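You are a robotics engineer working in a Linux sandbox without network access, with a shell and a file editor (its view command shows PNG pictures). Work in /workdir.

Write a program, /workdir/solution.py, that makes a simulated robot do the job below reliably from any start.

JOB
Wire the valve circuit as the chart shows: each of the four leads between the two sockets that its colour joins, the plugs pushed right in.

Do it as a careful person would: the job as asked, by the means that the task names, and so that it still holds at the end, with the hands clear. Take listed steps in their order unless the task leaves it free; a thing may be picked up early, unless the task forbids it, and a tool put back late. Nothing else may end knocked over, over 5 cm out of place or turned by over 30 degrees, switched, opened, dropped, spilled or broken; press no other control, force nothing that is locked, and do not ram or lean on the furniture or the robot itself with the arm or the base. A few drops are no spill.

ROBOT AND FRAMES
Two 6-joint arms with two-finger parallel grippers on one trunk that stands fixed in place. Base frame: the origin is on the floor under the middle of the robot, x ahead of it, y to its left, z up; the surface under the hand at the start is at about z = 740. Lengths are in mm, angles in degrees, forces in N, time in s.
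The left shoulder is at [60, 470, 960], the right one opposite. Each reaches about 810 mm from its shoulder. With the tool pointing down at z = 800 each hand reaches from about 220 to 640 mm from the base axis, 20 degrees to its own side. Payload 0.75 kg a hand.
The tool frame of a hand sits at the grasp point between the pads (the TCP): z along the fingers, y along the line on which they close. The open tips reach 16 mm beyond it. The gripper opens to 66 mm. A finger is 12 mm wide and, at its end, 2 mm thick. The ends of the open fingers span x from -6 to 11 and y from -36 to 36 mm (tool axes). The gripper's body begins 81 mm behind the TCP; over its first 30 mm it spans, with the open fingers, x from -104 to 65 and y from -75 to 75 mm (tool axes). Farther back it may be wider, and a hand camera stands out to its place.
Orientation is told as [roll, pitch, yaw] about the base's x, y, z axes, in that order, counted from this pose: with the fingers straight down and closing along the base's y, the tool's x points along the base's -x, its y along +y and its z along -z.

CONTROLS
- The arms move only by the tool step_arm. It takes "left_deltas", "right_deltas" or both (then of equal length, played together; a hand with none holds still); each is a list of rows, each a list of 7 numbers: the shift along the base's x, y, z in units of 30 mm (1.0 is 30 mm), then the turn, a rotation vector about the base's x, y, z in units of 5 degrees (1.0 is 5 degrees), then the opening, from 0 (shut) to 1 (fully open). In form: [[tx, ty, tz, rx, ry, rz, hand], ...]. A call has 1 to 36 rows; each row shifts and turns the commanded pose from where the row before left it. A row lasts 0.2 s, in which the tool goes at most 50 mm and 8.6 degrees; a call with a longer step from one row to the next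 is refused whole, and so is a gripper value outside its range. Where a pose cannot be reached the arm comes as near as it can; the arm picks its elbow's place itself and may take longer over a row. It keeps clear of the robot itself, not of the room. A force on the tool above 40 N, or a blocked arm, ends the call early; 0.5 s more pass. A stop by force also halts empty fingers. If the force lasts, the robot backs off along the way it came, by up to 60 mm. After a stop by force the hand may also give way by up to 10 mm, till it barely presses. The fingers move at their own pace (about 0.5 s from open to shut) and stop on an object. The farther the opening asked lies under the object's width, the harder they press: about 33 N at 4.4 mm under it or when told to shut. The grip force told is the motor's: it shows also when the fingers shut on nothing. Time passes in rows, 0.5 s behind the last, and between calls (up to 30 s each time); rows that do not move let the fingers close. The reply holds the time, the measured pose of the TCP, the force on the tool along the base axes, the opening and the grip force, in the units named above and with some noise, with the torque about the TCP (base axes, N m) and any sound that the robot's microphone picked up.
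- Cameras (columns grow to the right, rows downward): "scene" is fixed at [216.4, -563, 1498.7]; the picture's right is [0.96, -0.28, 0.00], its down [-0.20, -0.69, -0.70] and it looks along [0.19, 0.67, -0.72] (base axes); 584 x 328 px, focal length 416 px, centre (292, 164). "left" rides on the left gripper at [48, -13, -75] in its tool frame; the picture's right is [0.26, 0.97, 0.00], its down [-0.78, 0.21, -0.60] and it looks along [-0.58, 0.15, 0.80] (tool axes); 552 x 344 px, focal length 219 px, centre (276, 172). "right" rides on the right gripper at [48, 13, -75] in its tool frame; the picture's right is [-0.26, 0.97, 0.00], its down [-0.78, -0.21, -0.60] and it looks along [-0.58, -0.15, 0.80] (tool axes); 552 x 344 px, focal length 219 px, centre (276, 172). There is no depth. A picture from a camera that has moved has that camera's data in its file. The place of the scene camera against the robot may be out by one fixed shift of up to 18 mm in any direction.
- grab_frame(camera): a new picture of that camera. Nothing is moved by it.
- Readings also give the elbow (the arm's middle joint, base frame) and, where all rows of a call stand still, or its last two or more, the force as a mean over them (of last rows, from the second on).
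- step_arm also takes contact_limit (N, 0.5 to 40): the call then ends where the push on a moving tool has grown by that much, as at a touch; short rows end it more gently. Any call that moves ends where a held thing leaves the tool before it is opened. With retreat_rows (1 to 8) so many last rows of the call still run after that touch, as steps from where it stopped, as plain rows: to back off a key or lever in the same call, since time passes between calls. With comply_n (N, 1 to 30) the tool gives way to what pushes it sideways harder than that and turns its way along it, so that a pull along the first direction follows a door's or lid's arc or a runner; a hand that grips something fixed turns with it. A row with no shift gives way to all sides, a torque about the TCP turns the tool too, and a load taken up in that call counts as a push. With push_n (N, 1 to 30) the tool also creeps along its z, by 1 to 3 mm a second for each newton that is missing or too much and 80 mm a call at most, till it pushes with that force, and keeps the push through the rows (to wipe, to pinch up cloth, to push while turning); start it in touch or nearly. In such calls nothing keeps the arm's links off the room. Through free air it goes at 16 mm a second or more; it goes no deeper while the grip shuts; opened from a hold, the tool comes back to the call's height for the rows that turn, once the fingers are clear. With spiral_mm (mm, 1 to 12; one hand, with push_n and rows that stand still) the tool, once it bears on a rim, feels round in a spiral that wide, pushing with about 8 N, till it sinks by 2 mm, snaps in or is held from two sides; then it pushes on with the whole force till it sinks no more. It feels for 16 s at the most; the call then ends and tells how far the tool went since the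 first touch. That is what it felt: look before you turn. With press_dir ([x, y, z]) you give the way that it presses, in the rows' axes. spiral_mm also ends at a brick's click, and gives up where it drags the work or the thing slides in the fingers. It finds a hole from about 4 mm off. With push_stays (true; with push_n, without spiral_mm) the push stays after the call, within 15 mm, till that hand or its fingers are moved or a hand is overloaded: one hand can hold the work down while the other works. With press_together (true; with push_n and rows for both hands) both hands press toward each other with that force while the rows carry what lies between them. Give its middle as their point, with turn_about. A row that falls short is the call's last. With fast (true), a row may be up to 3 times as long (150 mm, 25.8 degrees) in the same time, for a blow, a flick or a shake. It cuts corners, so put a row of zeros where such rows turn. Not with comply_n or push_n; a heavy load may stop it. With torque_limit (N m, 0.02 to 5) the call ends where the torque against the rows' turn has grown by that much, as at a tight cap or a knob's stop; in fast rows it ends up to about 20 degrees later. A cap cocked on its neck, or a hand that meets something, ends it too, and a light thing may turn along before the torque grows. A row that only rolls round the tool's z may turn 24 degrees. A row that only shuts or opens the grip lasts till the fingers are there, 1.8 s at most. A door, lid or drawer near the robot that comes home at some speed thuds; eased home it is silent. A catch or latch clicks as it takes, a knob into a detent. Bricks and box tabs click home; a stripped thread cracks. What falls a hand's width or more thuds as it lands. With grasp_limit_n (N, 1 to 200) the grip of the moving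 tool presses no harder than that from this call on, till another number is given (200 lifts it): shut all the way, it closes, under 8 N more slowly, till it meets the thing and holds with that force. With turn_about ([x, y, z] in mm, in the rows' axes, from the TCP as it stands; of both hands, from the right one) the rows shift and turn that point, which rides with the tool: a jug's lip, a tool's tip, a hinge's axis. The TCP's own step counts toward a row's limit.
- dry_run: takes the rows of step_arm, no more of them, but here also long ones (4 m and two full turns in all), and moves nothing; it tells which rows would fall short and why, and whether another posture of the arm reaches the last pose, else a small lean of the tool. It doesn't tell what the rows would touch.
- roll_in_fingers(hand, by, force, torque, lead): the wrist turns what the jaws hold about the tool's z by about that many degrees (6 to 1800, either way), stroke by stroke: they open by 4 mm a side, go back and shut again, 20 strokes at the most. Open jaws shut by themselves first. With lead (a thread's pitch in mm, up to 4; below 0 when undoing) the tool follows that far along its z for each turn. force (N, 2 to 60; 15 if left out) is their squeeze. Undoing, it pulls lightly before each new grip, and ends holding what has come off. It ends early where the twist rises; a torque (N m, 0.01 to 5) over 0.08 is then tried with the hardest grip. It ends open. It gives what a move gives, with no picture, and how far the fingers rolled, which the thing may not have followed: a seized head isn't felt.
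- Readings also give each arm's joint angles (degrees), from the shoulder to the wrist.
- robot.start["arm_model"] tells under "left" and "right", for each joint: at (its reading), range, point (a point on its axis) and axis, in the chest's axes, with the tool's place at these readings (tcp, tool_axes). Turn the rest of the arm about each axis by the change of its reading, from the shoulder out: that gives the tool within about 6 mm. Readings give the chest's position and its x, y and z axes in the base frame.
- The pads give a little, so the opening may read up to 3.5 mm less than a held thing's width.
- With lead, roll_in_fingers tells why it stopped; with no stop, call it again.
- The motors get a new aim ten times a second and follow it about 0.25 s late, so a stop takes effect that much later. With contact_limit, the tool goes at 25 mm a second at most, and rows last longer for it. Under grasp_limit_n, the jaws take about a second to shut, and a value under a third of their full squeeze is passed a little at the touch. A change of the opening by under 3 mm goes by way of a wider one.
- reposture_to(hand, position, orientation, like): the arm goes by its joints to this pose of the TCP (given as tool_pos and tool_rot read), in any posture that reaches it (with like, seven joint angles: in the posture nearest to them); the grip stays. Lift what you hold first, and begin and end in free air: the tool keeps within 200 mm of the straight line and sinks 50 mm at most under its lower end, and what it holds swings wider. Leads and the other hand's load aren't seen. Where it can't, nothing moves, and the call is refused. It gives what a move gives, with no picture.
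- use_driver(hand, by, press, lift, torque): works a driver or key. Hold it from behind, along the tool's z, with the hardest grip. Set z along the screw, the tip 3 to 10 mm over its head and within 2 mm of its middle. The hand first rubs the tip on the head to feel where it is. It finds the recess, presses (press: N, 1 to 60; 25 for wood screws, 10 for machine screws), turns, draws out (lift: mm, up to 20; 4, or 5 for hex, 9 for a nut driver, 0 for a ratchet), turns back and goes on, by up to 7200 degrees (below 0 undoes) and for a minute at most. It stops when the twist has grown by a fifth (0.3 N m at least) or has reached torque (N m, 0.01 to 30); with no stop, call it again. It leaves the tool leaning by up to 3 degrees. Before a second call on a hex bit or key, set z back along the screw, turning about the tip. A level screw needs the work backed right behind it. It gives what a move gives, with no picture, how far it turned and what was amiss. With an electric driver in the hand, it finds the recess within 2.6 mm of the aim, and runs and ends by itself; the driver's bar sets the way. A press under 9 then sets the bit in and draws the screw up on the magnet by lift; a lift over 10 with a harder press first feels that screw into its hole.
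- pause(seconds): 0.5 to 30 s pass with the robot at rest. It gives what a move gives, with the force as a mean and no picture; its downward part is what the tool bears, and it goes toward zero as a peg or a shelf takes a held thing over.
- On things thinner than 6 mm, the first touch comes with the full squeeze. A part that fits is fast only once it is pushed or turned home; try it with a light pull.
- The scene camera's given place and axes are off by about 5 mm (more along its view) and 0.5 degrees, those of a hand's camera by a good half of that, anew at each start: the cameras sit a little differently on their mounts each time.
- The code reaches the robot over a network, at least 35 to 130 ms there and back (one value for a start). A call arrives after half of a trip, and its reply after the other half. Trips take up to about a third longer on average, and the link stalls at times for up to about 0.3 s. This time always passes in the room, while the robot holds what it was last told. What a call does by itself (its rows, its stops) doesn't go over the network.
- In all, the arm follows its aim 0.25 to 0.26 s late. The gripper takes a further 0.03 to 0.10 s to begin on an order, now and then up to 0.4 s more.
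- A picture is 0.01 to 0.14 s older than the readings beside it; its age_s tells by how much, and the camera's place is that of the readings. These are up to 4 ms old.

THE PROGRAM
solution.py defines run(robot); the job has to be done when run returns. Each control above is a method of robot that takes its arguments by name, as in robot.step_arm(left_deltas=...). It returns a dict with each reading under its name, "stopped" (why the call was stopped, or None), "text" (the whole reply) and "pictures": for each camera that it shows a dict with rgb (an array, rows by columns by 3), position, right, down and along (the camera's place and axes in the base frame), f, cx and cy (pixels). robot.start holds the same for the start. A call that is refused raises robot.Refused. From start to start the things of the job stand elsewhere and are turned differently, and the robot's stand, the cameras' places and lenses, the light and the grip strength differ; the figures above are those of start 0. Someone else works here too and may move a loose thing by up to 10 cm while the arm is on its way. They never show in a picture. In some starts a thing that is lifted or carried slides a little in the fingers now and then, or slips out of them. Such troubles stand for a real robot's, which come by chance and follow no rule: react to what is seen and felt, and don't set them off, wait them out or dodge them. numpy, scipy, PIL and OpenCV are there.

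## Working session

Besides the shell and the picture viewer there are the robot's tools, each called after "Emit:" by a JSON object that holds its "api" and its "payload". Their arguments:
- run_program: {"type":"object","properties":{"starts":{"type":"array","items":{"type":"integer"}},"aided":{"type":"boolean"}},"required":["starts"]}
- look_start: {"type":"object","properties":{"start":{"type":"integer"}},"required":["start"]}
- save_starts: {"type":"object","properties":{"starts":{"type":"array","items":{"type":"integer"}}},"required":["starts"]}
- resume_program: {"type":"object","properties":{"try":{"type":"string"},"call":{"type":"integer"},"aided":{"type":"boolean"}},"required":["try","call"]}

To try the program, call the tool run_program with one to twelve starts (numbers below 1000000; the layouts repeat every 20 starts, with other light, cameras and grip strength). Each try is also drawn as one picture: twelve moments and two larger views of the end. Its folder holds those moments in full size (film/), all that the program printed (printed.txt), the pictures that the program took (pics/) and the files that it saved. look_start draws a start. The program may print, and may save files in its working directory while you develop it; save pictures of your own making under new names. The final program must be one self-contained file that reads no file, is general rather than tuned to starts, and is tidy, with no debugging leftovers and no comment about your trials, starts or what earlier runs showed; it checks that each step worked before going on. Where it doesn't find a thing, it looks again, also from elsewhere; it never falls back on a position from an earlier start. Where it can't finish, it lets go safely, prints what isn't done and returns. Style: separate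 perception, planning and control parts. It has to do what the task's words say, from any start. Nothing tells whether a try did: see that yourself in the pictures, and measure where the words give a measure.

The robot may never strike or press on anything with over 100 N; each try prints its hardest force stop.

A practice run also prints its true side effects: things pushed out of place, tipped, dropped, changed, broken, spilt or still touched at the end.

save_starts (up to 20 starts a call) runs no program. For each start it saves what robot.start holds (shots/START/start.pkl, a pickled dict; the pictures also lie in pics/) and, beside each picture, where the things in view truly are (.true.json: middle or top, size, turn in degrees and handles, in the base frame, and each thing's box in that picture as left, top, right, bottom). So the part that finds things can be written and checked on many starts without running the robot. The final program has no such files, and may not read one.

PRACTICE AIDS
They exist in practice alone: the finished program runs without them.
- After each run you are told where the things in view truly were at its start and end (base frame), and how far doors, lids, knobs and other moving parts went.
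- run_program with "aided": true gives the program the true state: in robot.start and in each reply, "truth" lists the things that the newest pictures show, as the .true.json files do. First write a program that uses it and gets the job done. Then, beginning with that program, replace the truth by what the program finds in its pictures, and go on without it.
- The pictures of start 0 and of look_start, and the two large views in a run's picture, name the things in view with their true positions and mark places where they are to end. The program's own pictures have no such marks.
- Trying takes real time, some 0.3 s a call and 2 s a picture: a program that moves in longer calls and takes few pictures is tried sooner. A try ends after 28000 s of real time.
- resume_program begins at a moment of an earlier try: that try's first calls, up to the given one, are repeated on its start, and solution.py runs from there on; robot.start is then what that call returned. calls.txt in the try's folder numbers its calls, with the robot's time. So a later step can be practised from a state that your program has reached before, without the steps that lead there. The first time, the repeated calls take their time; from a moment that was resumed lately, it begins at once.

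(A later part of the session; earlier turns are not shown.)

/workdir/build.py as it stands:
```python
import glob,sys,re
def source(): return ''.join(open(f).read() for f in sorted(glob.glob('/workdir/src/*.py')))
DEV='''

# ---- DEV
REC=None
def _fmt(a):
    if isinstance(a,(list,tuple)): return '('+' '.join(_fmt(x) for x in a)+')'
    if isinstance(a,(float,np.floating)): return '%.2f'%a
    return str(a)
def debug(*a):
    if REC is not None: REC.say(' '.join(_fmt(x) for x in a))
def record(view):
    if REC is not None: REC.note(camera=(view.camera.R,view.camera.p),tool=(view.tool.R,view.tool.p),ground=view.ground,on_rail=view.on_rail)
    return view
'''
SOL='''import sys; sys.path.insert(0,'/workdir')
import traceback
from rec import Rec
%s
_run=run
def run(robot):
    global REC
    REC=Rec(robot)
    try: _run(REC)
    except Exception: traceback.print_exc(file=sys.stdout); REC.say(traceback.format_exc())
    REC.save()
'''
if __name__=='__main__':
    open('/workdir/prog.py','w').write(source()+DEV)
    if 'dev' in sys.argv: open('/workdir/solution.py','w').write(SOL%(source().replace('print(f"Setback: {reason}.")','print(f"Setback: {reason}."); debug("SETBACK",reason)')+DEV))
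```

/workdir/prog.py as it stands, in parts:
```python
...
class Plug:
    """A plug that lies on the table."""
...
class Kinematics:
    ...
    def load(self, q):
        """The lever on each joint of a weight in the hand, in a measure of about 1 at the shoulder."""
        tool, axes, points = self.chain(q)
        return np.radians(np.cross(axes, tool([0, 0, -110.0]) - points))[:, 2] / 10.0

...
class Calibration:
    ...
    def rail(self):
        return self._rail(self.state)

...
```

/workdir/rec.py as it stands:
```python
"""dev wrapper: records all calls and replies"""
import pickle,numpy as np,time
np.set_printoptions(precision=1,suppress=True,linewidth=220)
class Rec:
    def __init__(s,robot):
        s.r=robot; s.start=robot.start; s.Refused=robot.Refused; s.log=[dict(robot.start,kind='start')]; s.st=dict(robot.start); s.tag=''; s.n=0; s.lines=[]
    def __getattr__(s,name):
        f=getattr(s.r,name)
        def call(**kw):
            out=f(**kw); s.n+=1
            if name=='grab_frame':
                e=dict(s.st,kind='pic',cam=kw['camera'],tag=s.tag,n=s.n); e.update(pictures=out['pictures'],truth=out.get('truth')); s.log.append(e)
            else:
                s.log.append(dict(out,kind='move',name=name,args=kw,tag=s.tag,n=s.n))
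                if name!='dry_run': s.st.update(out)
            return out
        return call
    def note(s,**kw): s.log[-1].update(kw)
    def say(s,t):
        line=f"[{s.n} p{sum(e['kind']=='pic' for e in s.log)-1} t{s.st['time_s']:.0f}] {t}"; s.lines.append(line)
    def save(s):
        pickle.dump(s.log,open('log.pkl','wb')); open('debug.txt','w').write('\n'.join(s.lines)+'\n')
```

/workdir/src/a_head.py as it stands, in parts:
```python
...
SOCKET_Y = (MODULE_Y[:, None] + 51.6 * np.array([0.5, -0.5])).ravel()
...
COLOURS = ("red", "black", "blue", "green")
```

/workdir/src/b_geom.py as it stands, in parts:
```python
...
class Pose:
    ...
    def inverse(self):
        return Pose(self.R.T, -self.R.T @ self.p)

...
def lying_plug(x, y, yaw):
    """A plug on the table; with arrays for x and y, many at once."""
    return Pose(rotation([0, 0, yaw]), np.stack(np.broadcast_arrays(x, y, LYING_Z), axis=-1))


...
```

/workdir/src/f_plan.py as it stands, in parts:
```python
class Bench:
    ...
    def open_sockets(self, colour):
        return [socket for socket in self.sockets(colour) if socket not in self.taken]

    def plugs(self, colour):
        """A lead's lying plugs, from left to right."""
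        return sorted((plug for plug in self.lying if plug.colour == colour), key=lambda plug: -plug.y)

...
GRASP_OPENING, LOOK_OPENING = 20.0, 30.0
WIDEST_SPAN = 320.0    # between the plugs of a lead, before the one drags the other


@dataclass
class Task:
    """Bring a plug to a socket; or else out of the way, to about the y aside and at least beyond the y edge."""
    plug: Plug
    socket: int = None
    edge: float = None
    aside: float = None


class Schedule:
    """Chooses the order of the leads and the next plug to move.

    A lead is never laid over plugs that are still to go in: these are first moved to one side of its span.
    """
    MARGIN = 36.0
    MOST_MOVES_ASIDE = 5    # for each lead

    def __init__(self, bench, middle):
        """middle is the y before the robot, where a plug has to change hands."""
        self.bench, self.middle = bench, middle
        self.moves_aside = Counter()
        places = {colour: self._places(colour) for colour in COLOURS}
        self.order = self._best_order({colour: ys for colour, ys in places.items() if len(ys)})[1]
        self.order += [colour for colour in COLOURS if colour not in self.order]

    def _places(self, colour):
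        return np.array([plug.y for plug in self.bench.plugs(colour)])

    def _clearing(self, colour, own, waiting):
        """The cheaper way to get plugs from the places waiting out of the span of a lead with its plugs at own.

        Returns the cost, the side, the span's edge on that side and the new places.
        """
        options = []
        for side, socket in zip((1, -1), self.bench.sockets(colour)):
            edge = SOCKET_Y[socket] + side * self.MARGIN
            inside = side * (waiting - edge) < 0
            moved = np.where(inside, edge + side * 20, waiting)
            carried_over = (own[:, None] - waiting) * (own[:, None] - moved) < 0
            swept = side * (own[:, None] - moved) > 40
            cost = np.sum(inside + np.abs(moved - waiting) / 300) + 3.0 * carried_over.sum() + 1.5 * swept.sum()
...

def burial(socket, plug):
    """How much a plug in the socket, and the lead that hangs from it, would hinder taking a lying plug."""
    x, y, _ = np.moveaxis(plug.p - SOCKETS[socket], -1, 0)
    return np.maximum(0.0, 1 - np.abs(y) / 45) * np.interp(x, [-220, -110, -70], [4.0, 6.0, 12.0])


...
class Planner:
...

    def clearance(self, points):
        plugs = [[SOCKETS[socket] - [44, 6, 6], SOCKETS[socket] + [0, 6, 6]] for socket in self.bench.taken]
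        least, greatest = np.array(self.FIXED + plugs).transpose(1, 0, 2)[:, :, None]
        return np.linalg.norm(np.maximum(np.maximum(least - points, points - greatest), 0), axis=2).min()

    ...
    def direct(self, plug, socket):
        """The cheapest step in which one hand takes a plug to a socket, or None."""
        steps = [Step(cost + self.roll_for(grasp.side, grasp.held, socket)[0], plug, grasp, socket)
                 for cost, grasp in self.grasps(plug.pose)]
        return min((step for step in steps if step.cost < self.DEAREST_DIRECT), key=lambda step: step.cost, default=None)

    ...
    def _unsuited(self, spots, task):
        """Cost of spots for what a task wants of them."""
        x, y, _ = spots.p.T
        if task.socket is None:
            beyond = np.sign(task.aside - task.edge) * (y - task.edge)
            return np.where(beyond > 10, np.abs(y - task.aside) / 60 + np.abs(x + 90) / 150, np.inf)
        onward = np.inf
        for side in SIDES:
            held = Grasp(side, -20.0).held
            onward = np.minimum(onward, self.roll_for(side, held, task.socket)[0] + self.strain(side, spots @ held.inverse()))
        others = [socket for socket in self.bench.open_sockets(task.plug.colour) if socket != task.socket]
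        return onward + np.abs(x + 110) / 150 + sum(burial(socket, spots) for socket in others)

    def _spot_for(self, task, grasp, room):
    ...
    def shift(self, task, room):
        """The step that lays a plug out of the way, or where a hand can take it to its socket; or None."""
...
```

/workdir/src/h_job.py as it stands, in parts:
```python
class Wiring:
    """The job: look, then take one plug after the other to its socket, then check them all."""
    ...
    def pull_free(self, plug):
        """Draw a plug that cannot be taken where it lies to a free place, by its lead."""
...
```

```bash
        return [first] * int(first.p[2] > start.p[2] + 3) + [last] * int(last.p[2] > goal.p[2] + 3) + [goal]
E
python3 - <<'E'
def sub(f,a,b):
    s=open(f).read(); assert s.count(a)==1,(f,a,s.count(a)); open(f,'w').write(s.replace(a,b))
sub('/workdir/src/d_plug.py','''    pose: Pose
    likeness: float
''','''    pose: Pose
    likeness: float

    @property
    def y(self):
        return self.pose.p[1]

    def distance(self, other):
        return np.linalg.norm(self.pose.p - other.pose.p)
''')
E
cat > src/h_job.py <<'E'


class Wiring:
    """The job: look, then take one plug after the other to its socket, then check them all."""
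    MOST_STEPS, MOST_SEARCHES, MOST_PULLS = 50, 3, 3
    HOVER = 45.0
    SEATED = PIN_LENGTH - 1.5
    # Where to try the pin, (y, z) from where the socket should be.
    TRIES = ((0.0, 0.0), (0.0, 0.0), (0.0, -2.0), (0.0, 2.0), (2.0, 0.0), (-2.0, 0.0))

    def __init__(self, robot):
        chest = Pose(np.transpose(robot.start["chest axes"]), np.array(robot.start["chest position"]))
        self.calibration = Calibration({side: Kinematics(robot.start["arm_model"][side], chest) for side in SIDES})
        self.arms = {side: Arm(robot, side, self.calibration) for side in SIDES}
        self.bench = Bench()
        self.planner = Planner(self.calibration, self.bench)
        self.schedule = None
        self.arm = self.arms["left"]    # the one that may be over the table
        self.held = None                # the plug's pose in its tool's frame
        self.origin = None              # the tool's pose where it took that plug
        self.pulls = Counter()
        self.searches = 0               # in a row that did not find every plug

    # ---- moving and looking

    @property
    def middle(self):
        """The y before the robot."""
        return self.calibration.rail.inverse()([400.0, 0.0, 0.0])[1]

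    def from_base(self, position, angles):
        return self.calibration.rail.inverse() @ tool_pose(position, angles)

    def travel(self, goal, opening=None):
        widest = max(self.arm.opening, opening or 0.0)
        self.arm.go(*self.planner.way(self.arm.tool, goal, widest, self.held), opening=opening)

    def park(self):
        self.travel(self.from_base([280, SIDES[self.arm.side] * 380, 1000], [0, 0, 0]))

    def use(self, side):
        if side != self.arm.side:
            self.park()
            self.arm = self.arms[side]

    def look(self):
        return self.arm.look(self.bench.taken)

    def view_from(self, x, y, z, pitch, side=None):
        """Look with open fingers from a place, or from as near to it as a hand gets."""
        side = side or ("left" if y > self.middle else "right")
        pose = tool_pose([x, y, z], [0, pitch, 0])
        while self.planner.strain(side, pose) > 1.5:
            pose = pose.shifted(10 * SIDES[side] * LEFT - 5 * FORWARD)
        self.use(side)
        self.travel(pose, FULL_OPENING)
        return self.look()

    def view_over(self, x, y, side=None):
        """Look straight down on a part of the table."""
        return self.view_from(min(x, -70.0), np.clip(y, -320, 320), 150, 10, side)

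    def survey(self):
        """Find the rail with each hand's camera, then read the chart."""
        for side in ("right", "left"):
            sign = SIDES[side]
            self.use(side)
            for x, y, z, yaw in ((290, 30, 935, -10), (260, -20, 910, -20), (300, 150, 930, 0), (240, 40, 960, -10)):
                self.travel(self.from_base([x, sign * y, z], [0, -50, sign * yaw]), FULL_OPENING)
                view = self.look()
                if view.on_rail:
                    break
            else:
                raise Failure(f"the {side} camera does not find the modules")
            self.bench.note_chart(view)
            self.bench.note_plugs(view)
            self.bench.note_chart(self.view_from(-130, sign * 80, 80, -50, side))
            self.bench.note_plugs(self.view_from(-190, sign * 170, 90, -15, side))
        for y in (70, 140, 210, 0, -70, -140, -210):
            if self.bench.wiring is None:
                self.bench.note_chart(self.view_from(-120, y, 90, -55))
        if self.bench.wiring is None:
            raise Failure("the chart cannot be read")
        debug('wiring', sorted(self.bench.wiring.items()), self.calibration.state)

    def search(self):
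        """Look over the table until every plug that is still to go in has been found."""
        sign, shift = SIDES[self.arm.side], 30 * self.searches
        places = ((-170, 260, 90, -12), (-180, 60, 90, -12), (-90, 130, 150, 10), (-290, 150, 110, -5))
        for way, (x, y, z, pitch) in itertools.product((sign, -sign), places):
            if not self.bench.all_found:
                self.bench.note_plugs(self.view_from(x, way * (y + shift), z, pitch))
        self.searches = 0 if self.bench.all_found else self.searches + 1

    # ---- taking and laying down

    @property
    def holds_plug(self):
        return 10.0 < self.arm.opening < 13.2

    def pick(self, plug, grasp):
        """Take up a lying plug and lift it; False if it does not lie as planned."""
        self.use(grasp.side)
        arm, hover = self.arm, grasp.tool(plug.pose).shifted(self.HOVER * UP)
        self.travel(hover, LOOK_OPENING)
        view = self.look()
        plug = self.bench.find_again(plug, view)
        if plug is None:
            return False
        if self.pulls[plug.colour] < self.MOST_PULLS and is_crossed(view, plug):
            debug('CROSSED?')
            if is_crossed(self.view_over(*plug.pose.p[:2], arm.side), plug):
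                raise Hindered(f"a lead lies across the {plug.colour} plug")
            self.travel(hover, LOOK_OPENING)
        arm.steer(grasp.tool(plug.pose).shifted(25 * UP), PAD, -UP)
        pose = refit_plug(self.look(), plug.colour, plug.pose, LYING_SPREAD)
        if pose is None:
            raise Hindered(f"the {plug.colour} plug does not show under the hand")
        arm.steer(grasp.tool(pose).shifted(13 * UP), PAD, -UP, opening=GRASP_OPENING)
        arm.steer(grasp.tool(pose).shifted(-4 * UP), PAD, -UP, learn=0.0)
        view = self.look()
        debug('tips', tip_height(view.tool, arm.opening), grasp.tool(pose).step_to(arm.tool))
        if tip_height(view.tool, arm.opening) > 4.5:
            raise Hindered(f"the fingers do not get down beside the {plug.colour} plug")
        pose = refit_plug(view, plug.colour, pose, LYING_SPREAD / 4) or pose
        arm.set_opening(0.0)
        debug('shut', arm.opening)
        if not self.holds_plug:
            raise Hindered(f"the fingers do not close on the {plug.colour} plug alone")
        self.held, self.origin = between_pads(view.tool, lying_plug(*pose.p[:2], pose.heading)), view.tool
        self.bench.forget(plug)
        arm.go(arm.tool.shifted(15 * UP - 8 * FORWARD), stride=15.0)
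        return True

    def set_down(self, goal):
        """Carry the plug until the tool has this pose on the table, and let go of it."""
        goal = goal.shifted(UP * max(0.0, -tip_height(goal, 2 * PLUG_RADIUS)))
        self.travel(goal.shifted(20 * UP))
        for height in (8, -3):
            self.arm.steer(goal.shifted(height * UP), PAD, -UP, learn=0.0)
        self.let_go()

    def let_go(self):
        """Open the fingers and draw them off the plug."""
        self.arm.relax()
        self.arm.set_opening(LOOK_OPENING)
        self.held = self.origin = None
        tool = self.arm.tool
        self.arm.go(tool.shifted(-22 * tool.R[:, 2] - 3 * FORWARD), tool.shifted(50 * UP - 30 * FORWARD), stride=15.0)

    def pull_free(self, plug):
        """Draw a plug that cannot be taken where it lies to a free place, by its lead."""
        self.pulls[plug.colour] += 1
        view = self.view_over(*plug.pose.p[:2])
        plug = self.bench.find_again(plug, view) or plug
        step = self.planner.pull(plug, Room(view, plug))
        if step is None:
            raise Setback(f"the {plug.colour} lead cannot be got at")
        debug('PULL', plug.colour, plug.pose.p[:2], step.plug.pose.p[:2], round(step.plug.pose.heading), step.grasp, round(step.cost, 1), step.spot.p[:2], round(step.spot.heading))
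        self.use(step.grasp.side)
        start, end = step.grasp.tool(step.plug.pose), step.grasp.tool(step.spot)
        self.travel(start.shifted(self.HOVER * UP), GRASP_OPENING + 4)
        self.look()
        for height, learn in ((25, 0.5), (12, 0.5), (-4, 0.0)):
            self.arm.steer(start.shifted(height * UP), PAD, -UP, learn)
        self.arm.set_opening(0.0)
        debug('pinch', self.arm.opening, tip_height(self.arm.tool, 0.0))
        self.bench.forget(plug)
        way = start.step_to(end)
        self.arm.go(*(start.moved(share * way).shifted(height * UP) for share, height in ((0.35, 40), (0.65, 40), (1, 6))),
                    stride=12.0)
        self.let_go()
        self.bench.note_plugs(self.view_over(*(step.spot.p[:2] + plug.pose.p[:2]) / 2, self.arm.side))

    # ---- plugging in

    def check_held(self, colour):
        """Look whether the plug is still in the fingers, and how it sits there."""
        held = fit_held_plug(self.look(), colour, self.held) if self.arm.opening > 9.0 else None
        if held is None:
            raise Setback(f"the {colour} plug does not sit in the fingers")
        self.held = held

    def pin(self, socket):
        """Where the held plug's tip is from the socket's mouth."""
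        return (self.arm.tool @ self.held)(PIN_TIP) - SOCKETS[socket]

    def push_home(self, socket):
        """Push ever harder while the pin goes in; False if it only bears on the front or skids over it."""
        tip, before = self.held(PIN_TIP), -np.inf
        for force in (6, 10, 13, 16, 19, 22, 25):
            depth = self.pin(socket)[0]
            self.arm.press(tip, FORWARD, force, 2.0 if depth < 3 else np.clip(PIN_LENGTH - depth, 0.0, 8.0))
            depth, *aside = self.pin(socket)
            debug('press', force, self.pin(socket))
            if depth < (0.9 if force < 10 else 3.0) or np.linalg.norm(aside) > 5.0:
                return False
            if force >= 13 and self.SEATED < depth < before + 0.7:
                break
            before = depth
        return True

    def insert(self, socket, colour):
        arm = self.arm
        roll = self.planner.roll_for(arm.side, self.held, socket)[1] or 0.0

        def goal(depth, offset=(0.0, 0.0)):
            return plug_in_socket(socket, depth, roll).shifted(np.r_[0.0, offset]) @ self.held.inverse()

        self.travel(goal(-45))
        self.check_held(colour)
        for offset in self.TRIES:
            arm.go(goal(-22, offset))
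            self.check_held(colour)
            tip = self.held(PIN_TIP)
            for depth in (-14, -8, -4, -3, -2):
                arm.steer(goal(depth, offset), tip, FORWARD)
                debug('steer', depth, self.pin(socket))
                if depth >= -4 and np.linalg.norm(self.pin(socket)[1:] - offset) < 0.9:
                    break
            arm.steer(goal(2, offset), tip, FORWARD, learn=0.0)
            debug('touch', self.pin(socket))
            if self.push_home(socket):
                self.bench.taken.add(socket)
                self.let_go()
                return
            debug('MISS')
            self.back_off()
        raise Setback(f"the {colour} plug does not find its socket")

    def back_off(self):
        self.arm.relax()
        self.arm.go(self.arm.tool.shifted(-35 * FORWARD), stride=12.0)

    def push_again(self, socket, depth):
        """Take hold of a plug that is not right in and push it home."""
        held = Grasp(self.arm.side, -20.0).held.shifted([-3.0, 0.0, -3.0])
        side = min(SIDES, key=lambda hand: self.planner.roll_for(hand, held, socket)[0])
        roll = self.planner.roll_for(side, held, socket)[1] or 0.0
        goal = plug_in_socket(socket, depth, roll) @ held.inverse()
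        down = goal.R[:, 2]
        self.use(side)
        self.travel(goal.shifted(-self.HOVER * down), LOOK_OPENING)
        self.look()
        for height in (25, 12, 0):
            self.arm.steer(goal.shifted(-height * down), PAD, down)
        self.arm.set_opening(0.0)
        if self.holds_plug:
            self.held = between_pads(self.arm.tool, plug_in_socket(socket, depth))
            self.push_home(socket)
        self.let_go()

    def secure(self, socket, view):
        """See that the socket's plug is right in, looking again and pushing again as needed."""
        colour = self.bench.wiring[socket]
        others = (self.view_from(x, SOCKET_Y[socket] + y, 55, -15) for x, y in ((-45, 0), (-65, 20), (-65, -20), (-45, 0)))
        for view in itertools.chain([view], others):
            depth = plug_depth(view, colour, socket) if view.on_rail else None
            debug('depth', socket, colour, depth)
            if depth is not None and depth > self.SEATED:
                return
            if depth is not None:
                self.push_again(socket, depth)
        if depth is None:
            self.bench.taken.discard(socket)
        raise Setback(f"the {colour} plug is not seen right in its socket")

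    def inspect(self):
        """Look at all the plugs once more."""
        for module in sorted(range(len(MODULE_Y)), key=lambda m: -SIDES[self.arm.side] * MODULE_Y[m]):
            view = self.view_from(-45, MODULE_Y[module], 60, -18)
            self.secure(2 * module, view)
            self.secure(2 * module + 1, view)

    # ---- the whole job

    def choose(self):
        """The next task and the step for it, if there is one. A plug is laid down only where the table was seen bare."""
        task, view = self.schedule.next_task(), None
        while task is not None:
            step = None if task.socket is None else self.planner.direct(task.plug, task.socket)
            if step is not None:
                return task, step
            if view is not None:
                return task, self.planner.shift(task, Room(view, task.plug))
            side = "left" if task.plug.y > self.middle else "right"
            if task.socket is None:
                view = self.view_over(-100, task.aside, side)
            else:
                view = self.view_over(-140, np.median([task.plug.y, self.middle, SOCKET_Y[task.socket]]), side)
            self.bench.note_plugs(view)
            task = self.schedule.next_task()
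        return None, None

    def do(self, task, step):
        colour = step.plug.colour
        debug('STEP', colour, step.plug.pose.p[:2], round(step.plug.pose.heading), step.grasp, task.socket, round(step.cost, 1), step.spot and (step.spot.p[:2], round(step.spot.heading)))
        if not self.pick(step.plug, step.grasp):
            return
        if step.spot is None:
            self.insert(step.socket, colour)
            view = self.look()
            self.bench.note_plugs(view)
            self.secure(step.socket, view)
        else:
            self.schedule.moves_aside[colour] += task.socket is None
            self.set_down(step.spot @ self.held.inverse())
            self.bench.lying.append(Plug(colour, step.spot, 0.5))
            self.bench.note_plugs(self.look())

    def advance(self):
        """Bring one plug nearer to its socket."""
        if not self.bench.all_found and (self.searches == 0 or not self.bench.lying):
            if self.searches == self.MOST_SEARCHES:
                raise Failure("a plug is not to be found")
            self.search()
        if self.schedule is None:
            self.schedule = Schedule(self.bench, self.middle)
            debug('ORDER', self.schedule.order)
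        task, step = self.choose()
        if task is None:
            return
        if step is None:
            return self.pull_free(task.plug)
        try:
            self.do(task, step)
        except Hindered as reason:
            print(f"Setback: {reason}.")
            self.let_go()
            self.pull_free(step.plug)

    def recover(self):
        """After a setback: lay back what the hand still holds, or else just open it and draw back."""
        origin, self.origin = self.origin, None
        if origin is not None and self.arm.opening > 3.0:
            if (self.arm.tool @ self.held)(PIN_TIP)[0] > -15:
                self.back_off()
            self.set_down(origin)
        else:
            self.let_go()
        self.bench.note_plugs(self.look())

    def run(self):
        self.survey()
        upset = False
        for _ in range(self.MOST_STEPS):
            try:
                if upset:
                    self.recover()
                    upset = False
                if len(self.bench.taken) == len(SOCKETS):
                    return self.inspect()
                self.advance()
            except Setback as reason:
                print(f"Setback: {reason}.")
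                upset = True
        raise Failure("too many setbacks")


def run(robot):
    job = Wiring(robot)
    try:
        job.run()
        print("All eight plugs are right in.")
    except (Failure, Setback, robot.Refused) as reason:
        print(f"Giving up: {reason}. Sockets without a plug, counted from the left:",
              [socket + 1 for socket in range(len(SOCKETS)) if socket not in job.bench.taken])
        with contextlib.suppress(Setback, robot.Refused):
            job.recover()
    with contextlib.suppress(Setback, robot.Refused):
        job.park()
E
python3 - <<'E'
def sub(f,a,b):
    s=open(f).read(); assert s.count(a)==1,(f,a,s.count(a)); open(f,'w').write(s.replace(a,b))
sub('/workdir/src/a_head.py','import itertools\n','import contextlib\nimport itertools\n')
sub('/workdir/src/g_arm.py','''class Setback(Exception):
    """A step did not work."""
''','''class Failure(Exception):
    """The job cannot be finished."""


class Setback(Exception):
    """A step did not work."""


class Hindered(Setback):
    """A plug cannot be taken where it lies."""
''')
sub('/workdir/src/d_plug.py','''def fit_held_plug(''','''def refit_plug(view, colour, pose, spread):
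    """A lying plug's pose near an earlier one, or None."""
    fit = fit_plug(view, colour, pose, spread, 5.0)
    return fit.pose if fit is not None and fit.share > 0.3 else None


def fit_held_plug(''')
sub('/workdir/build.py','''print(f"Setback: {setback}.")','print(f"Setback: {setback}."); debug("SETBACK",setback)''','''print(f"Setback: {reason}.")','print(f"Setback: {reason}."); debug("SETBACK",reason)''')
E
python3 build.py dev && cat > t_order.py <<'E'
from replay import *
import json,types
for i in range(20):
    T={}
    for f in glob.glob(f'shots/{i}/pics/*.true.json'):
        for t in json.load(open(f))['things']: T[(t['name'],tuple(t['centre']))]=t
    cap=[k[1] for k in T if k[0]=='end cap'][0]; off=cap[1]-427; X=525+cap[0]-330
    b=Bench(); b.votes.update(zip(range(8),'red black red blue black green green blue'.split()))
    b.lying=[Plug(k[0].split()[0],lying_plug(k[1][0]-X,k[1][1]-off,(T[k]['yaw']+180)%180-90),1) for k in T if k[0].endswith('plug')]
    s=Schedule(b,-off); out=[]
    for _ in range(20):
        t=s.next_task()
        if t is None: break
        p=t.plug; b.forget(p); n=p.colour[0] if p.colour!='black' else 'k'
        if t.socket is None: b.lying.append(Plug(p.colour,lying_plug(-90.,t.aside,0),1)); out.append(f'{n}>{t.aside:.0f}')
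        else:
            e=np.array([p.y,SOCKET_Y[t.socket]])+off
            if e.prod()<0 and abs(e).min()>60: b.lying.append(Plug(p.colour,lying_plug(-180.,-off-(50 if off==0 else 0)*np.sign(e[0])*.4,0),1)); out.append(f'{n}{p.y:.0f}~{t.socket}')
            else: b.taken.add(t.socket); out.append(f'{n}{p.y:.0f}:{t.socket}')
    print(i,off,[c[:3] for c in s.order],' '.join(out))
E
python3 t_order.py
```

```text
0 0.0 ['bla', 'gre', 'red', 'blu'] b>-201 b>-163 r>-125 r>-87 k142:4 k186:1 b>-211 r>1 r>-37 g-170:5 g-223:6 r1:0 r-37:2 b-201:3 b-211:7
1 0.0 ['bla', 'gre', 'red', 'blu'] b>-163 b>-125 r>-87 k170:4 k213:1 b>77 b>39 r>1 r>-37 g-171:5 g-214:6 b>301 b>263 r1:0 r-37:2 b263~7 b301:3 b-20:7
2 50.0 ['bla', 'red', 'gre', 'blu'] b>-125 b>-87 k283:4 k331:1 r-76:0 r-121~2 r-50:2 b>1 b>-37 g-172:5 g-218:6 b1:3 b-37:7
3 0.0 ['bla', 'gre', 'red', 'blu'] b>-201 b>-163 r>-125 r>-87 k195:4 k241:1 b>77 b>39 r>1 r>-37 g-228:5 g-272:6 b>301 b>263 r1:0 r-37:2 b263~7 b301:3 b-20:7
4 0.0 ['bla', 'gre', 'red', 'blu'] b>-163 b>-125 r>-87 k279:4 k321:1 b>77 b>39 r>1 r>-37 g-188:5 g-230:6 b>301 b>263 r1:0 r-37:2 b263~7 b301:3 b-20:7
5 0.0 ['red', 'gre', 'blu', 'bla'] k>339 b>301 b>263 r-10:0 r-56:2 g-190:5 g-236:6 b263~7 b301:3 b-20:7 k282:4 k339:1
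6 0.0 ['bla', 'gre', 'red', 'blu'] b>-163 b>-125 r>-87 k247:4 k290:1 b>77 b>39 r>1 r>-37 g-218:5 g-264:6 b>301 b>263 r1:0 r-37:2 b263~7 b301:3 b-20:7
7 0.0 ['gre', 'red', 'blu', 'bla'] g-151:5 g-198:6 k>377 k>339 b>301 b>263 r6:0 r-34:2 b263~7 b301:3 b-20:7 k377:1 k339:4
8 -50.0 ['gre', 'bla', 'red', 'blu'] g-145:5 g-186:6 b>-201 b>-163 r>-125 r>-87 k146~4 k192:1 k50:4 r-87~0 r50:0 r-125:2 b-163:3 b-201:7
9 -100.0 ['bla', 'red', 'gre', 'blu'] b>-201 b>-163 r>-125 r>-87 k229~4 k277:1 k100:4 r-87~0 r100:0 r-125:2 b>-211 g-187:5 g-235:6 b-201:3 b-211:7
10 0.0 ['bla', 'gre', 'red', 'blu'] b>-163 b>-125 r>-87 k278:4 k316:1 b>77 b>39 r>1 r>-37 g-151:5 g-192:6 b>301 b>263 r1:0 r-37:2 b263~7 b301:3 b-20:7
11 0.0 ['red', 'gre', 'blu', 'bla'] k>339 b>301 b>263 r-8:0 r-52:2 g-140:5 g-181:6 b263~7 b301:3 b-20:7 k255:4 k339:1
12 0.0 ['bla', 'gre', 'red', 'blu'] b>-163 b>-125 r>-87 k189:4 k235:1 b>77 b>39 r>1 r>-37 g-186:5 g-233:6 b>301 b>263 r1:0 r-37:2 b263~7 b301:3 b-20:7
13 100.0 ['gre', 'bla', 'red', 'blu'] r>-37 g-160:5 g-201:6 b>-201 b>-163 r>-125 r>-87 k191:4 k232:1 r-87:0 r-125:2 b-163~3 b-100:3 b-201:7
14 0.0 ['red', 'gre', 'blu', 'bla'] b>301 b>263 r-32:0 r-76~2 r20:2 g-144:5 g-190:6 b263~7 b301:3 b-20:7 k278:4 k325:1
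15 -50.0 ['red', 'blu', 'bla', 'gre'] b>301 b>263 r6:0 r-40:2 g>-263 b263~7 b50:3 b301~7 b50:7 k270~4 k309:1 k50:4 g-263:5 g-286:6
16 0.0 ['gre', 'red', 'blu', 'bla'] r>-37 g-210:5 g-256:6 b>301 b>263 r-21:0 r-37:2 b263~7 b301:3 b-20:7 k262:4 k302:1
17 -100.0 ['gre', 'bla', 'red', 'blu'] g-157:5 g-201:6 b>-201 b>-163 r>-125 r>-87 k158:4 k205:1 r-87~0 r100:0 r-125:2 b-163:3 b-201:7
18 0.0 ['bla', 'gre', 'red', 'blu'] b>-201 b>-163 r>-125 r>-87 k191:4 k235:1 b>-211 r>1 r>-37 g-196:5 g-242:6 r1:0 r-37:2 b-201:3 b-211:7
19 -100.0 ['bla', 'red', 'gre', 'blu'] b>-163 b>-125 r>-87 k251~4 k294:1 k100:4 r-87~0 r100:0 r-97:2 b>1 b>-37 g-183:5 g-228:6 b1:3 b-37:7
```

```bash
cd /workdir && python3 - <<'E'
s=open('src/f_plan.py').read()
a=s.index('@dataclass\nclass Task:'); b=s.index('def burial(')
s=s[:a]+'''@dataclass
class Task:
    """Bring a plug to a socket; or else out of the way, to about the y aside."""
    plug: Plug
    socket: int = None
    aside: float = None


class Schedule:
    """Chooses the order of the leads and the next plug to move.

    A lead is never laid over plugs that are still to go in: these are first moved beyond an end of the row.
    """
    MOST_MOVES_ASIDE = 6    # for each lead

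    def __init__(self, bench, middle):
        """middle is the y before the robot, where a plug has to change hands."""
        self.bench, self.middle = bench, middle
        self.moves_aside = Counter()
        self.order = min(itertools.permutations(COLOURS), key=self._cost)

    def _places(self, colour):
        return np.array([plug.y for plug in self.bench.plugs(colour)] or SOCKET_Y[self.bench.sockets(colour)])

    def _in_span(self, colour, places):
        """Whether a lead with its plugs at these y lies where the lead of this colour will hang."""
        left, right = SOCKET_Y[self.bench.sockets(colour)]
        return places.min() < left + BESIDE and places.max() > right - BESIDE

    def _changes_hands(self, start, end):
        return ((start - self.middle) * (end - self.middle) < 0) & (
            np.minimum(np.abs(start - self.middle), np.abs(end - self.middle)) > 60)

    def _cost(self, order):
        """Of the extra moves that an order needs. The more leads are in, the dearer is a change of hands."""
        cost = 0.0
        for k, colour in enumerate(order):
            places = self._places(colour)
            first = next((j for j in range(k) if self._in_span(order[j], places)), None)
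            if first is not None:
                side = np.sign(places.mean())
                laid_over = sum(side * (self._places(other).mean() - places.mean()) > 0 for other in order[first:k])
                moved = side * np.maximum(side * places, ROW_END)
                cost += np.sum(moved != places) + 10 * (laid_over + self._changes_hands(places, moved).sum())
                places = moved
            sockets = SOCKET_Y[self.bench.sockets(colour)][:len(places)]
            cost += (1 + k) * (self._changes_hands(places, sockets).sum() + np.abs(sockets - places).sum() / 1000)
        return cost

    def _clearing(self, colour, waiting):
        """The first of the tasks that clear a lead's span, or None. The last lead goes first and farthest."""
        moves = []
        for other in reversed(waiting):
            places = self._places(other)
            if self._in_span(colour, places) and self.moves_aside[other] < self.MOST_MOVES_ASIDE:
                side = 1 if places.mean() > 0 else -1
                moves += [(plug, side) for plug in self.bench.plugs(other)[::side] if side * plug.y < ROW_END]
        if not moves:
            return None
        plug, side = moves[0]
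        return Task(plug, aside=side * (ROW_END + 15 + 36 * sum(later == side for _, later in moves[1:])))

    def _trouble(self, task):
        """Cost of twisting or stretching the lead, or of burying its other plug."""
        plug, y = task.plug, SOCKET_Y[task.socket]
        mates = [other for other in self.bench.plugs(plug.colour) if other is not plug]
        if not mates:
            return abs(plug.y - y) / 300
        mate, mate_socket = mates[0], sum(self.bench.sockets(plug.colour)) - task.socket
        twisted = (plug.y - mate.y) * (y - SOCKET_Y[mate_socket]) < 0
        passes = (plug.y - mate.y) * (y - mate.y) < 0
        span = abs((self.middle if self._changes_hands(plug.y, y) else y) - mate.y)
        return 2.0 * twisted + 1.5 * passes + max(0.0, span - WIDEST_SPAN) / 40 + burial(task.socket, mate.pose)

    def next_task(self):
        """What to do with which plug, or None if none is known to lie on the table."""
        colours = [colour for colour in self.order if self.bench.plugs(colour)]
        if not colours:
            return None
        colour, *waiting = colours
        tasks = [Task(plug, socket) for plug in self.bench.plugs(colour) for socket in self.bench.open_sockets(colour)]
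        return self._clearing(colour, waiting) or min(tasks, key=self._trouble)


'''+s[b:]
def sub(a,b):
    global s
    assert s.count(a)==1,a; s=s.replace(a,b)
sub('''WIDEST_SPAN = 320.0    # between the plugs of a lead, before the one drags the other
''','''WIDEST_SPAN = 320.0    # between the plugs of a lead, before the one drags the other
BESIDE = 36.0          # how far a lying plug has to be from a lead that hangs from its socket
ROW_END = SOCKET_Y[0] + BESIDE
''')
sub('''            beyond = np.sign(task.aside - task.edge) * (y - task.edge)
            return np.where(beyond > 10, np.abs(y - task.aside) / 60 + np.abs(x + 90) / 150, np.inf)''','''            beyond = np.sign(task.aside) * y > ROW_END + 10
            return np.where(beyond, np.abs(y - task.aside) / 60 + np.abs(x + 90) / 150, np.inf)''')
open('src/f_plan.py','w').write(s)
s=open('src/h_job.py').read()
sub('''            self.schedule.moves_aside[colour] += task.socket is None
''','')
sub('''        if step is None:
            return self.pull_free(task.plug)
''','''        self.schedule.moves_aside[task.plug.colour] += task.socket is None
        if step is None:
            return self.pull_free(task.plug)
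''')
open('src/h_job.py','w').write(s)
E
python3 build.py dev; python3 t_order.py
```

```text
0 0.0 ['red', 'gre', 'blu', 'bla'] k>371 k>335 b>299 b>263 r-23:0 r-64~2 r20:2 g-170:5 g-223:6 b263~7 b299:3 b-20:7 k371:1 k335:4
1 0.0 ['red', 'gre', 'blu', 'bla'] k>371 k>335 b>299 b>263 r-49:0 r-84~2 r20:2 g-171:5 g-214:6 b263~7 b299:3 b-20:7 k371:1 k335:4
2 50.0 ['red', 'gre', 'blu', 'bla'] b>299 b>263 r-76:0 r-121~2 r-50:2 g-172:5 g-218:6 b263~7 b299:3 b-50:7 k283:4 k331:1
3 0.0 ['red', 'blu', 'bla', 'gre'] k>371 k>335 b>299 b>263 r-15:0 r-61~2 r20:2 g>-263 b263~7 b299:3 b-20:7 k371:1 k335:4 g-263:5 g-272:6
4 0.0 ['red', 'gre', 'blu', 'bla'] b>299 b>263 r-45:0 r-85~2 r20:2 g-188:5 g-230:6 b263~7 b299:3 b-20:7 k279:4 k321:1
5 0.0 ['red', 'gre', 'blu', 'bla'] k>335 b>299 b>263 r-10:0 r-56:2 g-190:5 g-236:6 b263~7 b299:3 b-20:7 k282:4 k335:1
6 0.0 ['red', 'blu', 'bla', 'gre'] k>335 b>299 b>263 r-47:0 r-95~2 r20:2 g>-263 b263~7 b299:3 b-20:7 k290:4 k335:1 g-263:5 g-264:6
7 0.0 ['red', 'gre', 'blu', 'bla'] k>371 k>335 b>299 b>263 r6:0 r-34:2 g-151:5 g-198:6 b263~7 b299:3 b-20:7 k371:1 k335:4
8 -50.0 ['blu', 'bla', 'red', 'gre'] g>-371 g>-335 r>-299 r>-263 b23:7 b68:3 k146~4 k192:1 k50:4 r-263~0 r-299:2 r50:0 g-335:5 g-371:6
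9 -100.0 ['blu', 'bla', 'red', 'gre'] g>-371 g>-335 r>-299 r>-263 b108:7 b147:3 k229~4 k277:1 k100:4 r-263~0 r-299:2 r100:0 g-335:5 g-371:6
10 0.0 ['red', 'gre', 'blu', 'bla'] b>299 b>263 r-62~0 r20:0 r-108~2 r20:2 g-151:5 g-192:6 b263~7 b299:3 b-20:7 k278:4 k316:1
11 0.0 ['red', 'gre', 'blu', 'bla'] k>335 b>299 b>263 r-8:0 r-52:2 g-140:5 g-181:6 b263~7 b299:3 b-20:7 k255:4 k335:1
12 0.0 ['red', 'gre', 'blu', 'bla'] k>371 k>335 b>299 b>263 r-34:0 r-73~2 r20:2 g-186:5 g-233:6 b263~7 b299:3 b-20:7 k371:1 k335:4
13 100.0 ['red', 'gre', 'blu', 'bla'] k>371 k>335 b>299 b>263 r-33:0 r-82:2 g-160:5 g-201:6 b299:3 b263~7 b-100:7 k371:1 k335:4
14 0.0 ['red', 'gre', 'blu', 'bla'] b>299 b>263 r-32:0 r-76~2 r20:2 g-144:5 g-190:6 b263~7 b299:3 b-20:7 k278:4 k325:1
15 -50.0 ['red', 'blu', 'bla', 'gre'] b>299 b>263 r6:0 r-40:2 g>-263 b263~7 b50:3 b299~7 b50:7 k270~4 k309:1 k50:4 g-263:5 g-286:6
16 0.0 ['red', 'blu', 'bla', 'gre'] b>299 b>263 r-21:0 r-69~2 r20:2 g>-263 b263~7 b299:3 b-20:7 k262:4 k302:1 g-256:5 g-263:6
17 -100.0 ['gre', 'blu', 'bla', 'red'] g-157:5 g-201:6 r>-299 r>-263 b77:7 b113:3 k158:4 k205:1 r-263~0 r-299:2 r100:0
18 0.0 ['red', 'gre', 'blu', 'bla'] k>371 k>335 b>299 b>263 r-28:0 r-72~2 r20:2 g-196:5 g-242:6 b263~7 b299:3 b-20:7 k371:1 k335:4
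19 -100.0 ['blu', 'red', 'bla', 'gre'] g>-371 g>-335 r>-299 r>-263 b176~3 b100:7 b128:3 r-263~0 r-299:2 r100:0 k251~4 k294:1 k100:4 g-335:5 g-371:6
```

```bash
cd /workdir && python3 - <<'E'
s=open('src/f_plan.py').read()
def sub(a,b):
    global s
    assert s.count(a)==1,a; s=s.replace(a,b)
sub('''        """Of the extra moves that an order needs. The more leads are in, the dearer is a change of hands."""''','''        """Of the moves aside that an order needs, and of dragging the leads far."""''')
sub('''                cost += np.sum(moved != places) + 10 * (laid_over + self._changes_hands(places, moved).sum())
''','''                cost += 10 * laid_over + np.sum(0.6 * (moved != places) + ((moved - places) / 250) ** 2)
''')
sub('''            cost += (1 + k) * (self._changes_hands(places, sockets).sum() + np.abs(sockets - places).sum() / 1000)
''','''            cost += np.sum(((sockets - places) / 250) ** 2)
''')
sub('''    def _changes_hands(self, start, end):
        return ((start - self.middle) * (end - self.middle) < 0) & (
            np.minimum(np.abs(start - self.middle), np.abs(end - self.middle)) > 60)

''','')
sub('''        span = abs((self.middle if self._changes_hands(plug.y, y) else y) - mate.y)
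''','''        changes_hands = min(plug.y, y) < self.middle - 60 and max(plug.y, y) > self.middle + 60
        span = abs((self.middle if changes_hands else y) - mate.y)
''')
open('src/f_plan.py','w').write(s)
E
python3 build.py dev; python3 t_order.py | cut -c1-150
```

```text
0 0.0 ['red', 'gre', 'blu', 'bla'] k>371 k>335 b>299 b>263 r-23:0 r-64~2 r20:2 g-170:5 g-223:6 b263~7 b299:3 b-20:7 k371:1 k335:4
1 0.0 ['blu', 'bla', 'red', 'gre'] g>-371 g>-335 r>-299 r>-263 b24:7 b69:3 k170:4 k213:1 r-263~0 r-299~2 r20:0 r20:2 g-335:5 g-371:6
2 50.0 ['red', 'gre', 'blu', 'bla'] b>299 b>263 r-76:0 r-121~2 r-50:2 g-172:5 g-218:6 b263~7 b299:3 b-50:7 k283:4 k331:1
3 0.0 ['red', 'gre', 'blu', 'bla'] k>371 k>335 b>299 b>263 r-15:0 r-61~2 r20:2 g-228:5 g-272:6 b263~7 b299:3 b-20:7 k371:1 k335:4
4 0.0 ['red', 'gre', 'blu', 'bla'] b>299 b>263 r-45:0 r-85~2 r20:2 g-188:5 g-230:6 b263~7 b299:3 b-20:7 k279:4 k321:1
5 0.0 ['red', 'gre', 'blu', 'bla'] k>335 b>299 b>263 r-10:0 r-56:2 g-190:5 g-236:6 b263~7 b299:3 b-20:7 k282:4 k335:1
6 0.0 ['red', 'gre', 'blu', 'bla'] k>335 b>299 b>263 r-47:0 r-95~2 r20:2 g-218:5 g-264:6 b263~7 b299:3 b-20:7 k290:4 k335:1
7 0.0 ['red', 'gre', 'blu', 'bla'] k>371 k>335 b>299 b>263 r6:0 r-34:2 g-151:5 g-198:6 b263~7 b299:3 b-20:7 k371:1 k335:4
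8 -50.0 ['gre', 'blu', 'bla', 'red'] g-145:5 g-186:6 r>-299 r>-263 b23:7 b68:3 k146~4 k192:1 k50:4 r-263~0 r-299:2 r50:0
9 -100.0 ['red', 'gre', 'blu', 'bla'] k>335 b>299 b>263 r-20~0 r100:0 r-65:2 g-187:5 g-235:6 b263~7 b299~3 b100:3 b100:7 k277~4 k335:1 k100:4
10 0.0 ['red', 'gre', 'blu', 'bla'] b>299 b>263 r-62~0 r20:0 r-108~2 r20:2 g-151:5 g-192:6 b263~7 b299:3 b-20:7 k278:4 k316:1
11 0.0 ['red', 'gre', 'blu', 'bla'] k>335 b>299 b>263 r-8:0 r-52:2 g-140:5 g-181:6 b263~7 b299:3 b-20:7 k255:4 k335:1
12 0.0 ['red', 'gre', 'blu', 'bla'] k>371 k>335 b>299 b>263 r-34:0 r-73~2 r20:2 g-186:5 g-233:6 b263~7 b299:3 b-20:7 k371:1 k335:4
13 100.0 ['red', 'gre', 'blu', 'bla'] k>371 k>335 b>299 b>263 r-33:0 r-82:2 g-160:5 g-201:6 b299:3 b263~7 b-100:7 k371:1 k335:4
14 0.0 ['red', 'gre', 'blu', 'bla'] b>299 b>263 r-32:0 r-76~2 r20:2 g-144:5 g-190:6 b263~7 b299:3 b-20:7 k278:4 k325:1
15 -50.0 ['red', 'gre', 'blu', 'bla'] b>299 b>263 r6:0 r-40:2 g-241:5 g-286:6 b263~7 b50:3 b299~7 b50:7 k270~4 k309:1 k50:4
16 0.0 ['red', 'gre', 'blu', 'bla'] b>299 b>263 r-21:0 r-69~2 r20:2 g-210:5 g-256:6 b263~7 b299:3 b-20:7 k262:4 k302:1
17 -100.0 ['red', 'gre', 'blu', 'bla'] k>371 k>335 b>299 b>263 r8~0 r100:0 r-32:2 g-157:5 g-201:6 b263~7 b299~3 b100:3 b100:7 k335~4 k371:1 k100:4
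18 0.0 ['red', 'gre', 'blu', 'bla'] k>371 k>335 b>299 b>263 r-28:0 r-72~2 r20:2 g-196:5 g-242:6 b263~7 b299:3 b-20:7 k371:1 k335:4
19 -100.0 ['red', 'gre', 'blu', 'bla'] b>299 b>263 r-50~0 r100:0 r-97:2 g-183:5 g-228:6 b263~7 b299~3 b100:3 b100:7 k251~4 k294:1 k100:4
```

```bash
cd /workdir && python3 - <<'E'
s=open('src/f_plan.py').read()
def sub(a,b):
    global s
    assert s.count(a)==1,a; s=s.replace(a,b)
sub('''    def __init__(self, bench, middle):
        """middle is the y before the robot, where a plug has to change hands."""
        self.bench, self.middle = bench, middle
''','''    def __init__(self, bench, planner):
        self.bench, self.planner = bench, planner
''')
sub('''        """Of the moves aside that an order needs, and of dragging the leads far."""''','''        """Of the moves aside that an order needs, of dragging leads far, and of changing hands among many leads."""''')
sub('''            cost += np.sum(((sockets - places) / 250) ** 2)
''','''            changes_hands = (places - self.planner.middle) * (sockets - self.planner.middle) < 0
            cost += np.sum(((sockets - places) / 250) ** 2 + 0.4 * k * changes_hands)
''')
sub('''        passes = (plug.y - mate.y) * (y - mate.y) < 0
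        changes_hands = min(plug.y, y) < self.middle - 60 and max(plug.y, y) > self.middle + 60
        span = abs((self.middle if changes_hands else y) - mate.y)
        return 2.0 * twisted + 1.5 * passes + max(0.0, span - WIDEST_SPAN) / 40 + burial(task.socket, mate.pose)
''','''        direct = self.planner.direct(plug, task.socket) is not None
        end = y if direct else self.planner.middle
        passes = (plug.y - mate.y) * (end - mate.y) < 0
        twist = 2.0 if twisted else 3.5 * passes
        return twist + max(0.0, abs(end - mate.y) - WIDEST_SPAN) / 40 + direct * burial(task.socket, mate.pose)
''')
sub('''    def clearance(self, points):''','''    @property
    def middle(self):
        """The y before the robot, where a plug can change hands."""
        return self.calibration.rail.inverse()([400.0, 0.0, 0.0])[1]

    def clearance(self, points):''')
sub('''        others = [socket for socket in self.bench.open_sockets(task.plug.colour) if socket != task.socket]
        return onward + np.abs(x + 110) / 150 + sum(burial(socket, spots) for socket in others)
''','''        cost = onward + np.abs(x + 110) / 150
        for other in set(self.bench.open_sockets(task.plug.colour)) - {task.socket}:
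            cost += burial(other, spots) + 1.5 * ((y - SOCKET_Y[other]) * (SOCKET_Y[task.socket] - SOCKET_Y[other]) < 0)
        return cost
''')
open('src/f_plan.py','w').write(s)
s=open('src/h_job.py').read()
sub('''    @property
    def middle(self):
        """The y before the robot."""
        return self.calibration.rail.inverse()([400.0, 0.0, 0.0])[1]

''','')
sub('Schedule(self.bench, self.middle)','Schedule(self.bench, self.planner)')
s=s.replace('self.middle','self.planner.middle')
open('src/h_job.py','w').write(s)
s=open('t_order.py').read()
sub("s=Schedule(b,-off)","job=Wiring(types.SimpleNamespace(start=pickle.load(open(f'shots/{i}/start.pkl','rb')))); job.calibration.state[:2]=[X+2,off]; job.planner.bench=b; s=Schedule(b,job.planner)")
sub("if e.prod()<0 and abs(e).min()>60: b.lying.append(Plug(p.colour,lying_plug(-180.,-off-(50 if off==0 else 0)*np.sign(e[0])*.4,0),1)); out.append(f'{n}{p.y:.0f}~{t.socket}')",
 "if job.planner.direct(p,t.socket) is None: st=job.planner.shift(t,lambda q:np.full(q.shape[:-1],50.)); b.lying.append(Plug(p.colour,st.spot,1)); out.append(f'{n}{p.y:.0f}~{t.socket}({st.spot.p[0]:.0f},{st.spot.p[1]:.0f},{st.spot.heading:.0f})')")
open('t_order.py','w').write(s)
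E
python3 build.py dev; time python3 t_order.py | cut -c1-220
```

```text
0 0.0 ['red', 'gre', 'blu', 'bla'] k>371 k>335 b>299 b>263 r-23~0(-140,-2,0) r-2:0 r-64~2(-140,-2,0) r-2:2 g-170:5 g-223:6 b263~7(-170,-10,0) b299:3 b-10:7 k335:1 k371:4
1 0.0 ['blu', 'bla', 'red', 'gre'] g>-371 g>-335 r>-299 r>-263 b24:7 b69:3 k170:4 k213:1 r-263~0(-230,-82,-25) r-299~0(-230,-82,-25) r-82:0 r-82:2 g-335:5 g-371:6
2 50.0 ['red', 'gre', 'blu', 'bla'] b>299 b>263 r-76~0(-140,-50,0) r-121~2(-140,-50,0) r-50:0 r-50:2 g-172:5 g-218:6 b263~7(-160,-18,0) b299:3 b-18:7 k283:4 k331:1
3 0.0 ['red', 'blu', 'bla', 'gre'] k>371 k>335 b>299 b>263 r-15:0 r-61~2(-140,-2,0) r-2:2 g>-263 b263~7(-170,-10,0) b299:3 b-10:7 k335:1 k371:4 g-263:5 g-272:6
4 0.0 ['red', 'gre', 'blu', 'bla'] b>299 b>263 r-45:0 r-85:2 g-188:5 g-230:6 b263~7(-170,-10,0) b299:3 b-10:7 k279:4 k321:1
5 0.0 ['red', 'gre', 'blu', 'bla'] k>335 b>299 b>263 r-10:0 r-56~2(-150,-10,0) r-10:2 g-190:5 g-236:6 b263~7(-170,-10,0) b299:3 b-10:7 k282:4 k335:1
6 0.0 ['red', 'blu', 'bla', 'gre'] k>335 b>299 b>263 r-47:0 r-95~2(-150,-10,0) r-10:2 g>-263 b263~7(-170,-10,0) b299:3 b-10:7 k290:4 k335:1 g-263:5 g-264:6
7 0.0 ['red', 'gre', 'blu', 'bla'] k>371 k>335 b>299 b>263 r6:0 r-34:2 g-151:5 g-198:6 b263~7(-170,-10,0) b299:3 b-10:7 k335:1 k371:4
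8 -50.0 ['red', 'gre', 'blu', 'bla'] k>371 k>335 b>299 b>263 r10:0 r-37:2 g-145:5 g-186:6 b263~7(-190,-10,-25) b299:3 b-10:7 k335~4(-170,-10,-25) k371:1 k-10:4
9 -100.0 ['red', 'gre', 'blu', 'bla'] k>335 b>299 b>263 r-20~0(-220,134,0) r134:0 r-65:2 g-187:5 g-235:6 b263~7(-150,134,25) b299~7(-150,134,25) b134:3 b134:7 k277~4(-220,126,0) k335:1 k126:4
10 0.0 ['red', 'gre', 'blu', 'bla'] b>299 b>263 r-62~0(-150,-10,0) r-10:0 r-108~2(-150,-10,0) r-10:2 g-151:5 g-192:6 b263~7(-170,-10,0) b299:3 b-10:7 k278:4 k316:1
11 0.0 ['red', 'gre', 'blu', 'bla'] k>335 b>299 b>263 r-8:0 r-52:2 g-140:5 g-181:6 b263~7(-170,-10,0) b299:3 b-10:7 k255:4 k335:1
12 0.0 ['red', 'gre', 'blu', 'bla'] k>371 k>335 b>299 b>263 r-34:0 r-73:2 g-186:5 g-233:6 b263~7(-170,-10,0) b299:3 b-10:7 k335:1 k371:4
13 100.0 ['red', 'gre', 'blu', 'bla'] k>371 k>335 b>299 b>263 r-33:0 r-82:2 g-160:5 g-201:6 b263~7(-200,-42,0) b299:3 b-42:7 k335:1 k371:4Traceback (most recent call last):
  File "/workdir/t_order.py", line 18, in <module>
    if job.planner.direct(p,t.socket) is None: st=job.planner.shift(t,lambda q:np.full(q.shape[:-1],50.)); b.lying.append(Plug(p.colour,st.spot,1)); out.append(f'{n}{p.y:.0f}~{t.socket}({st.spot.p[0]:.0f},{st.spot.p[1]:.0f},{st.spot.heading:.0f})')
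                                                                                                                                        ^^^^^^^
AttributeError: 'NoneType' object has no attribute 'spot'

real	0m13.063s
user	0m11.354s
sys	0m0.112s
```

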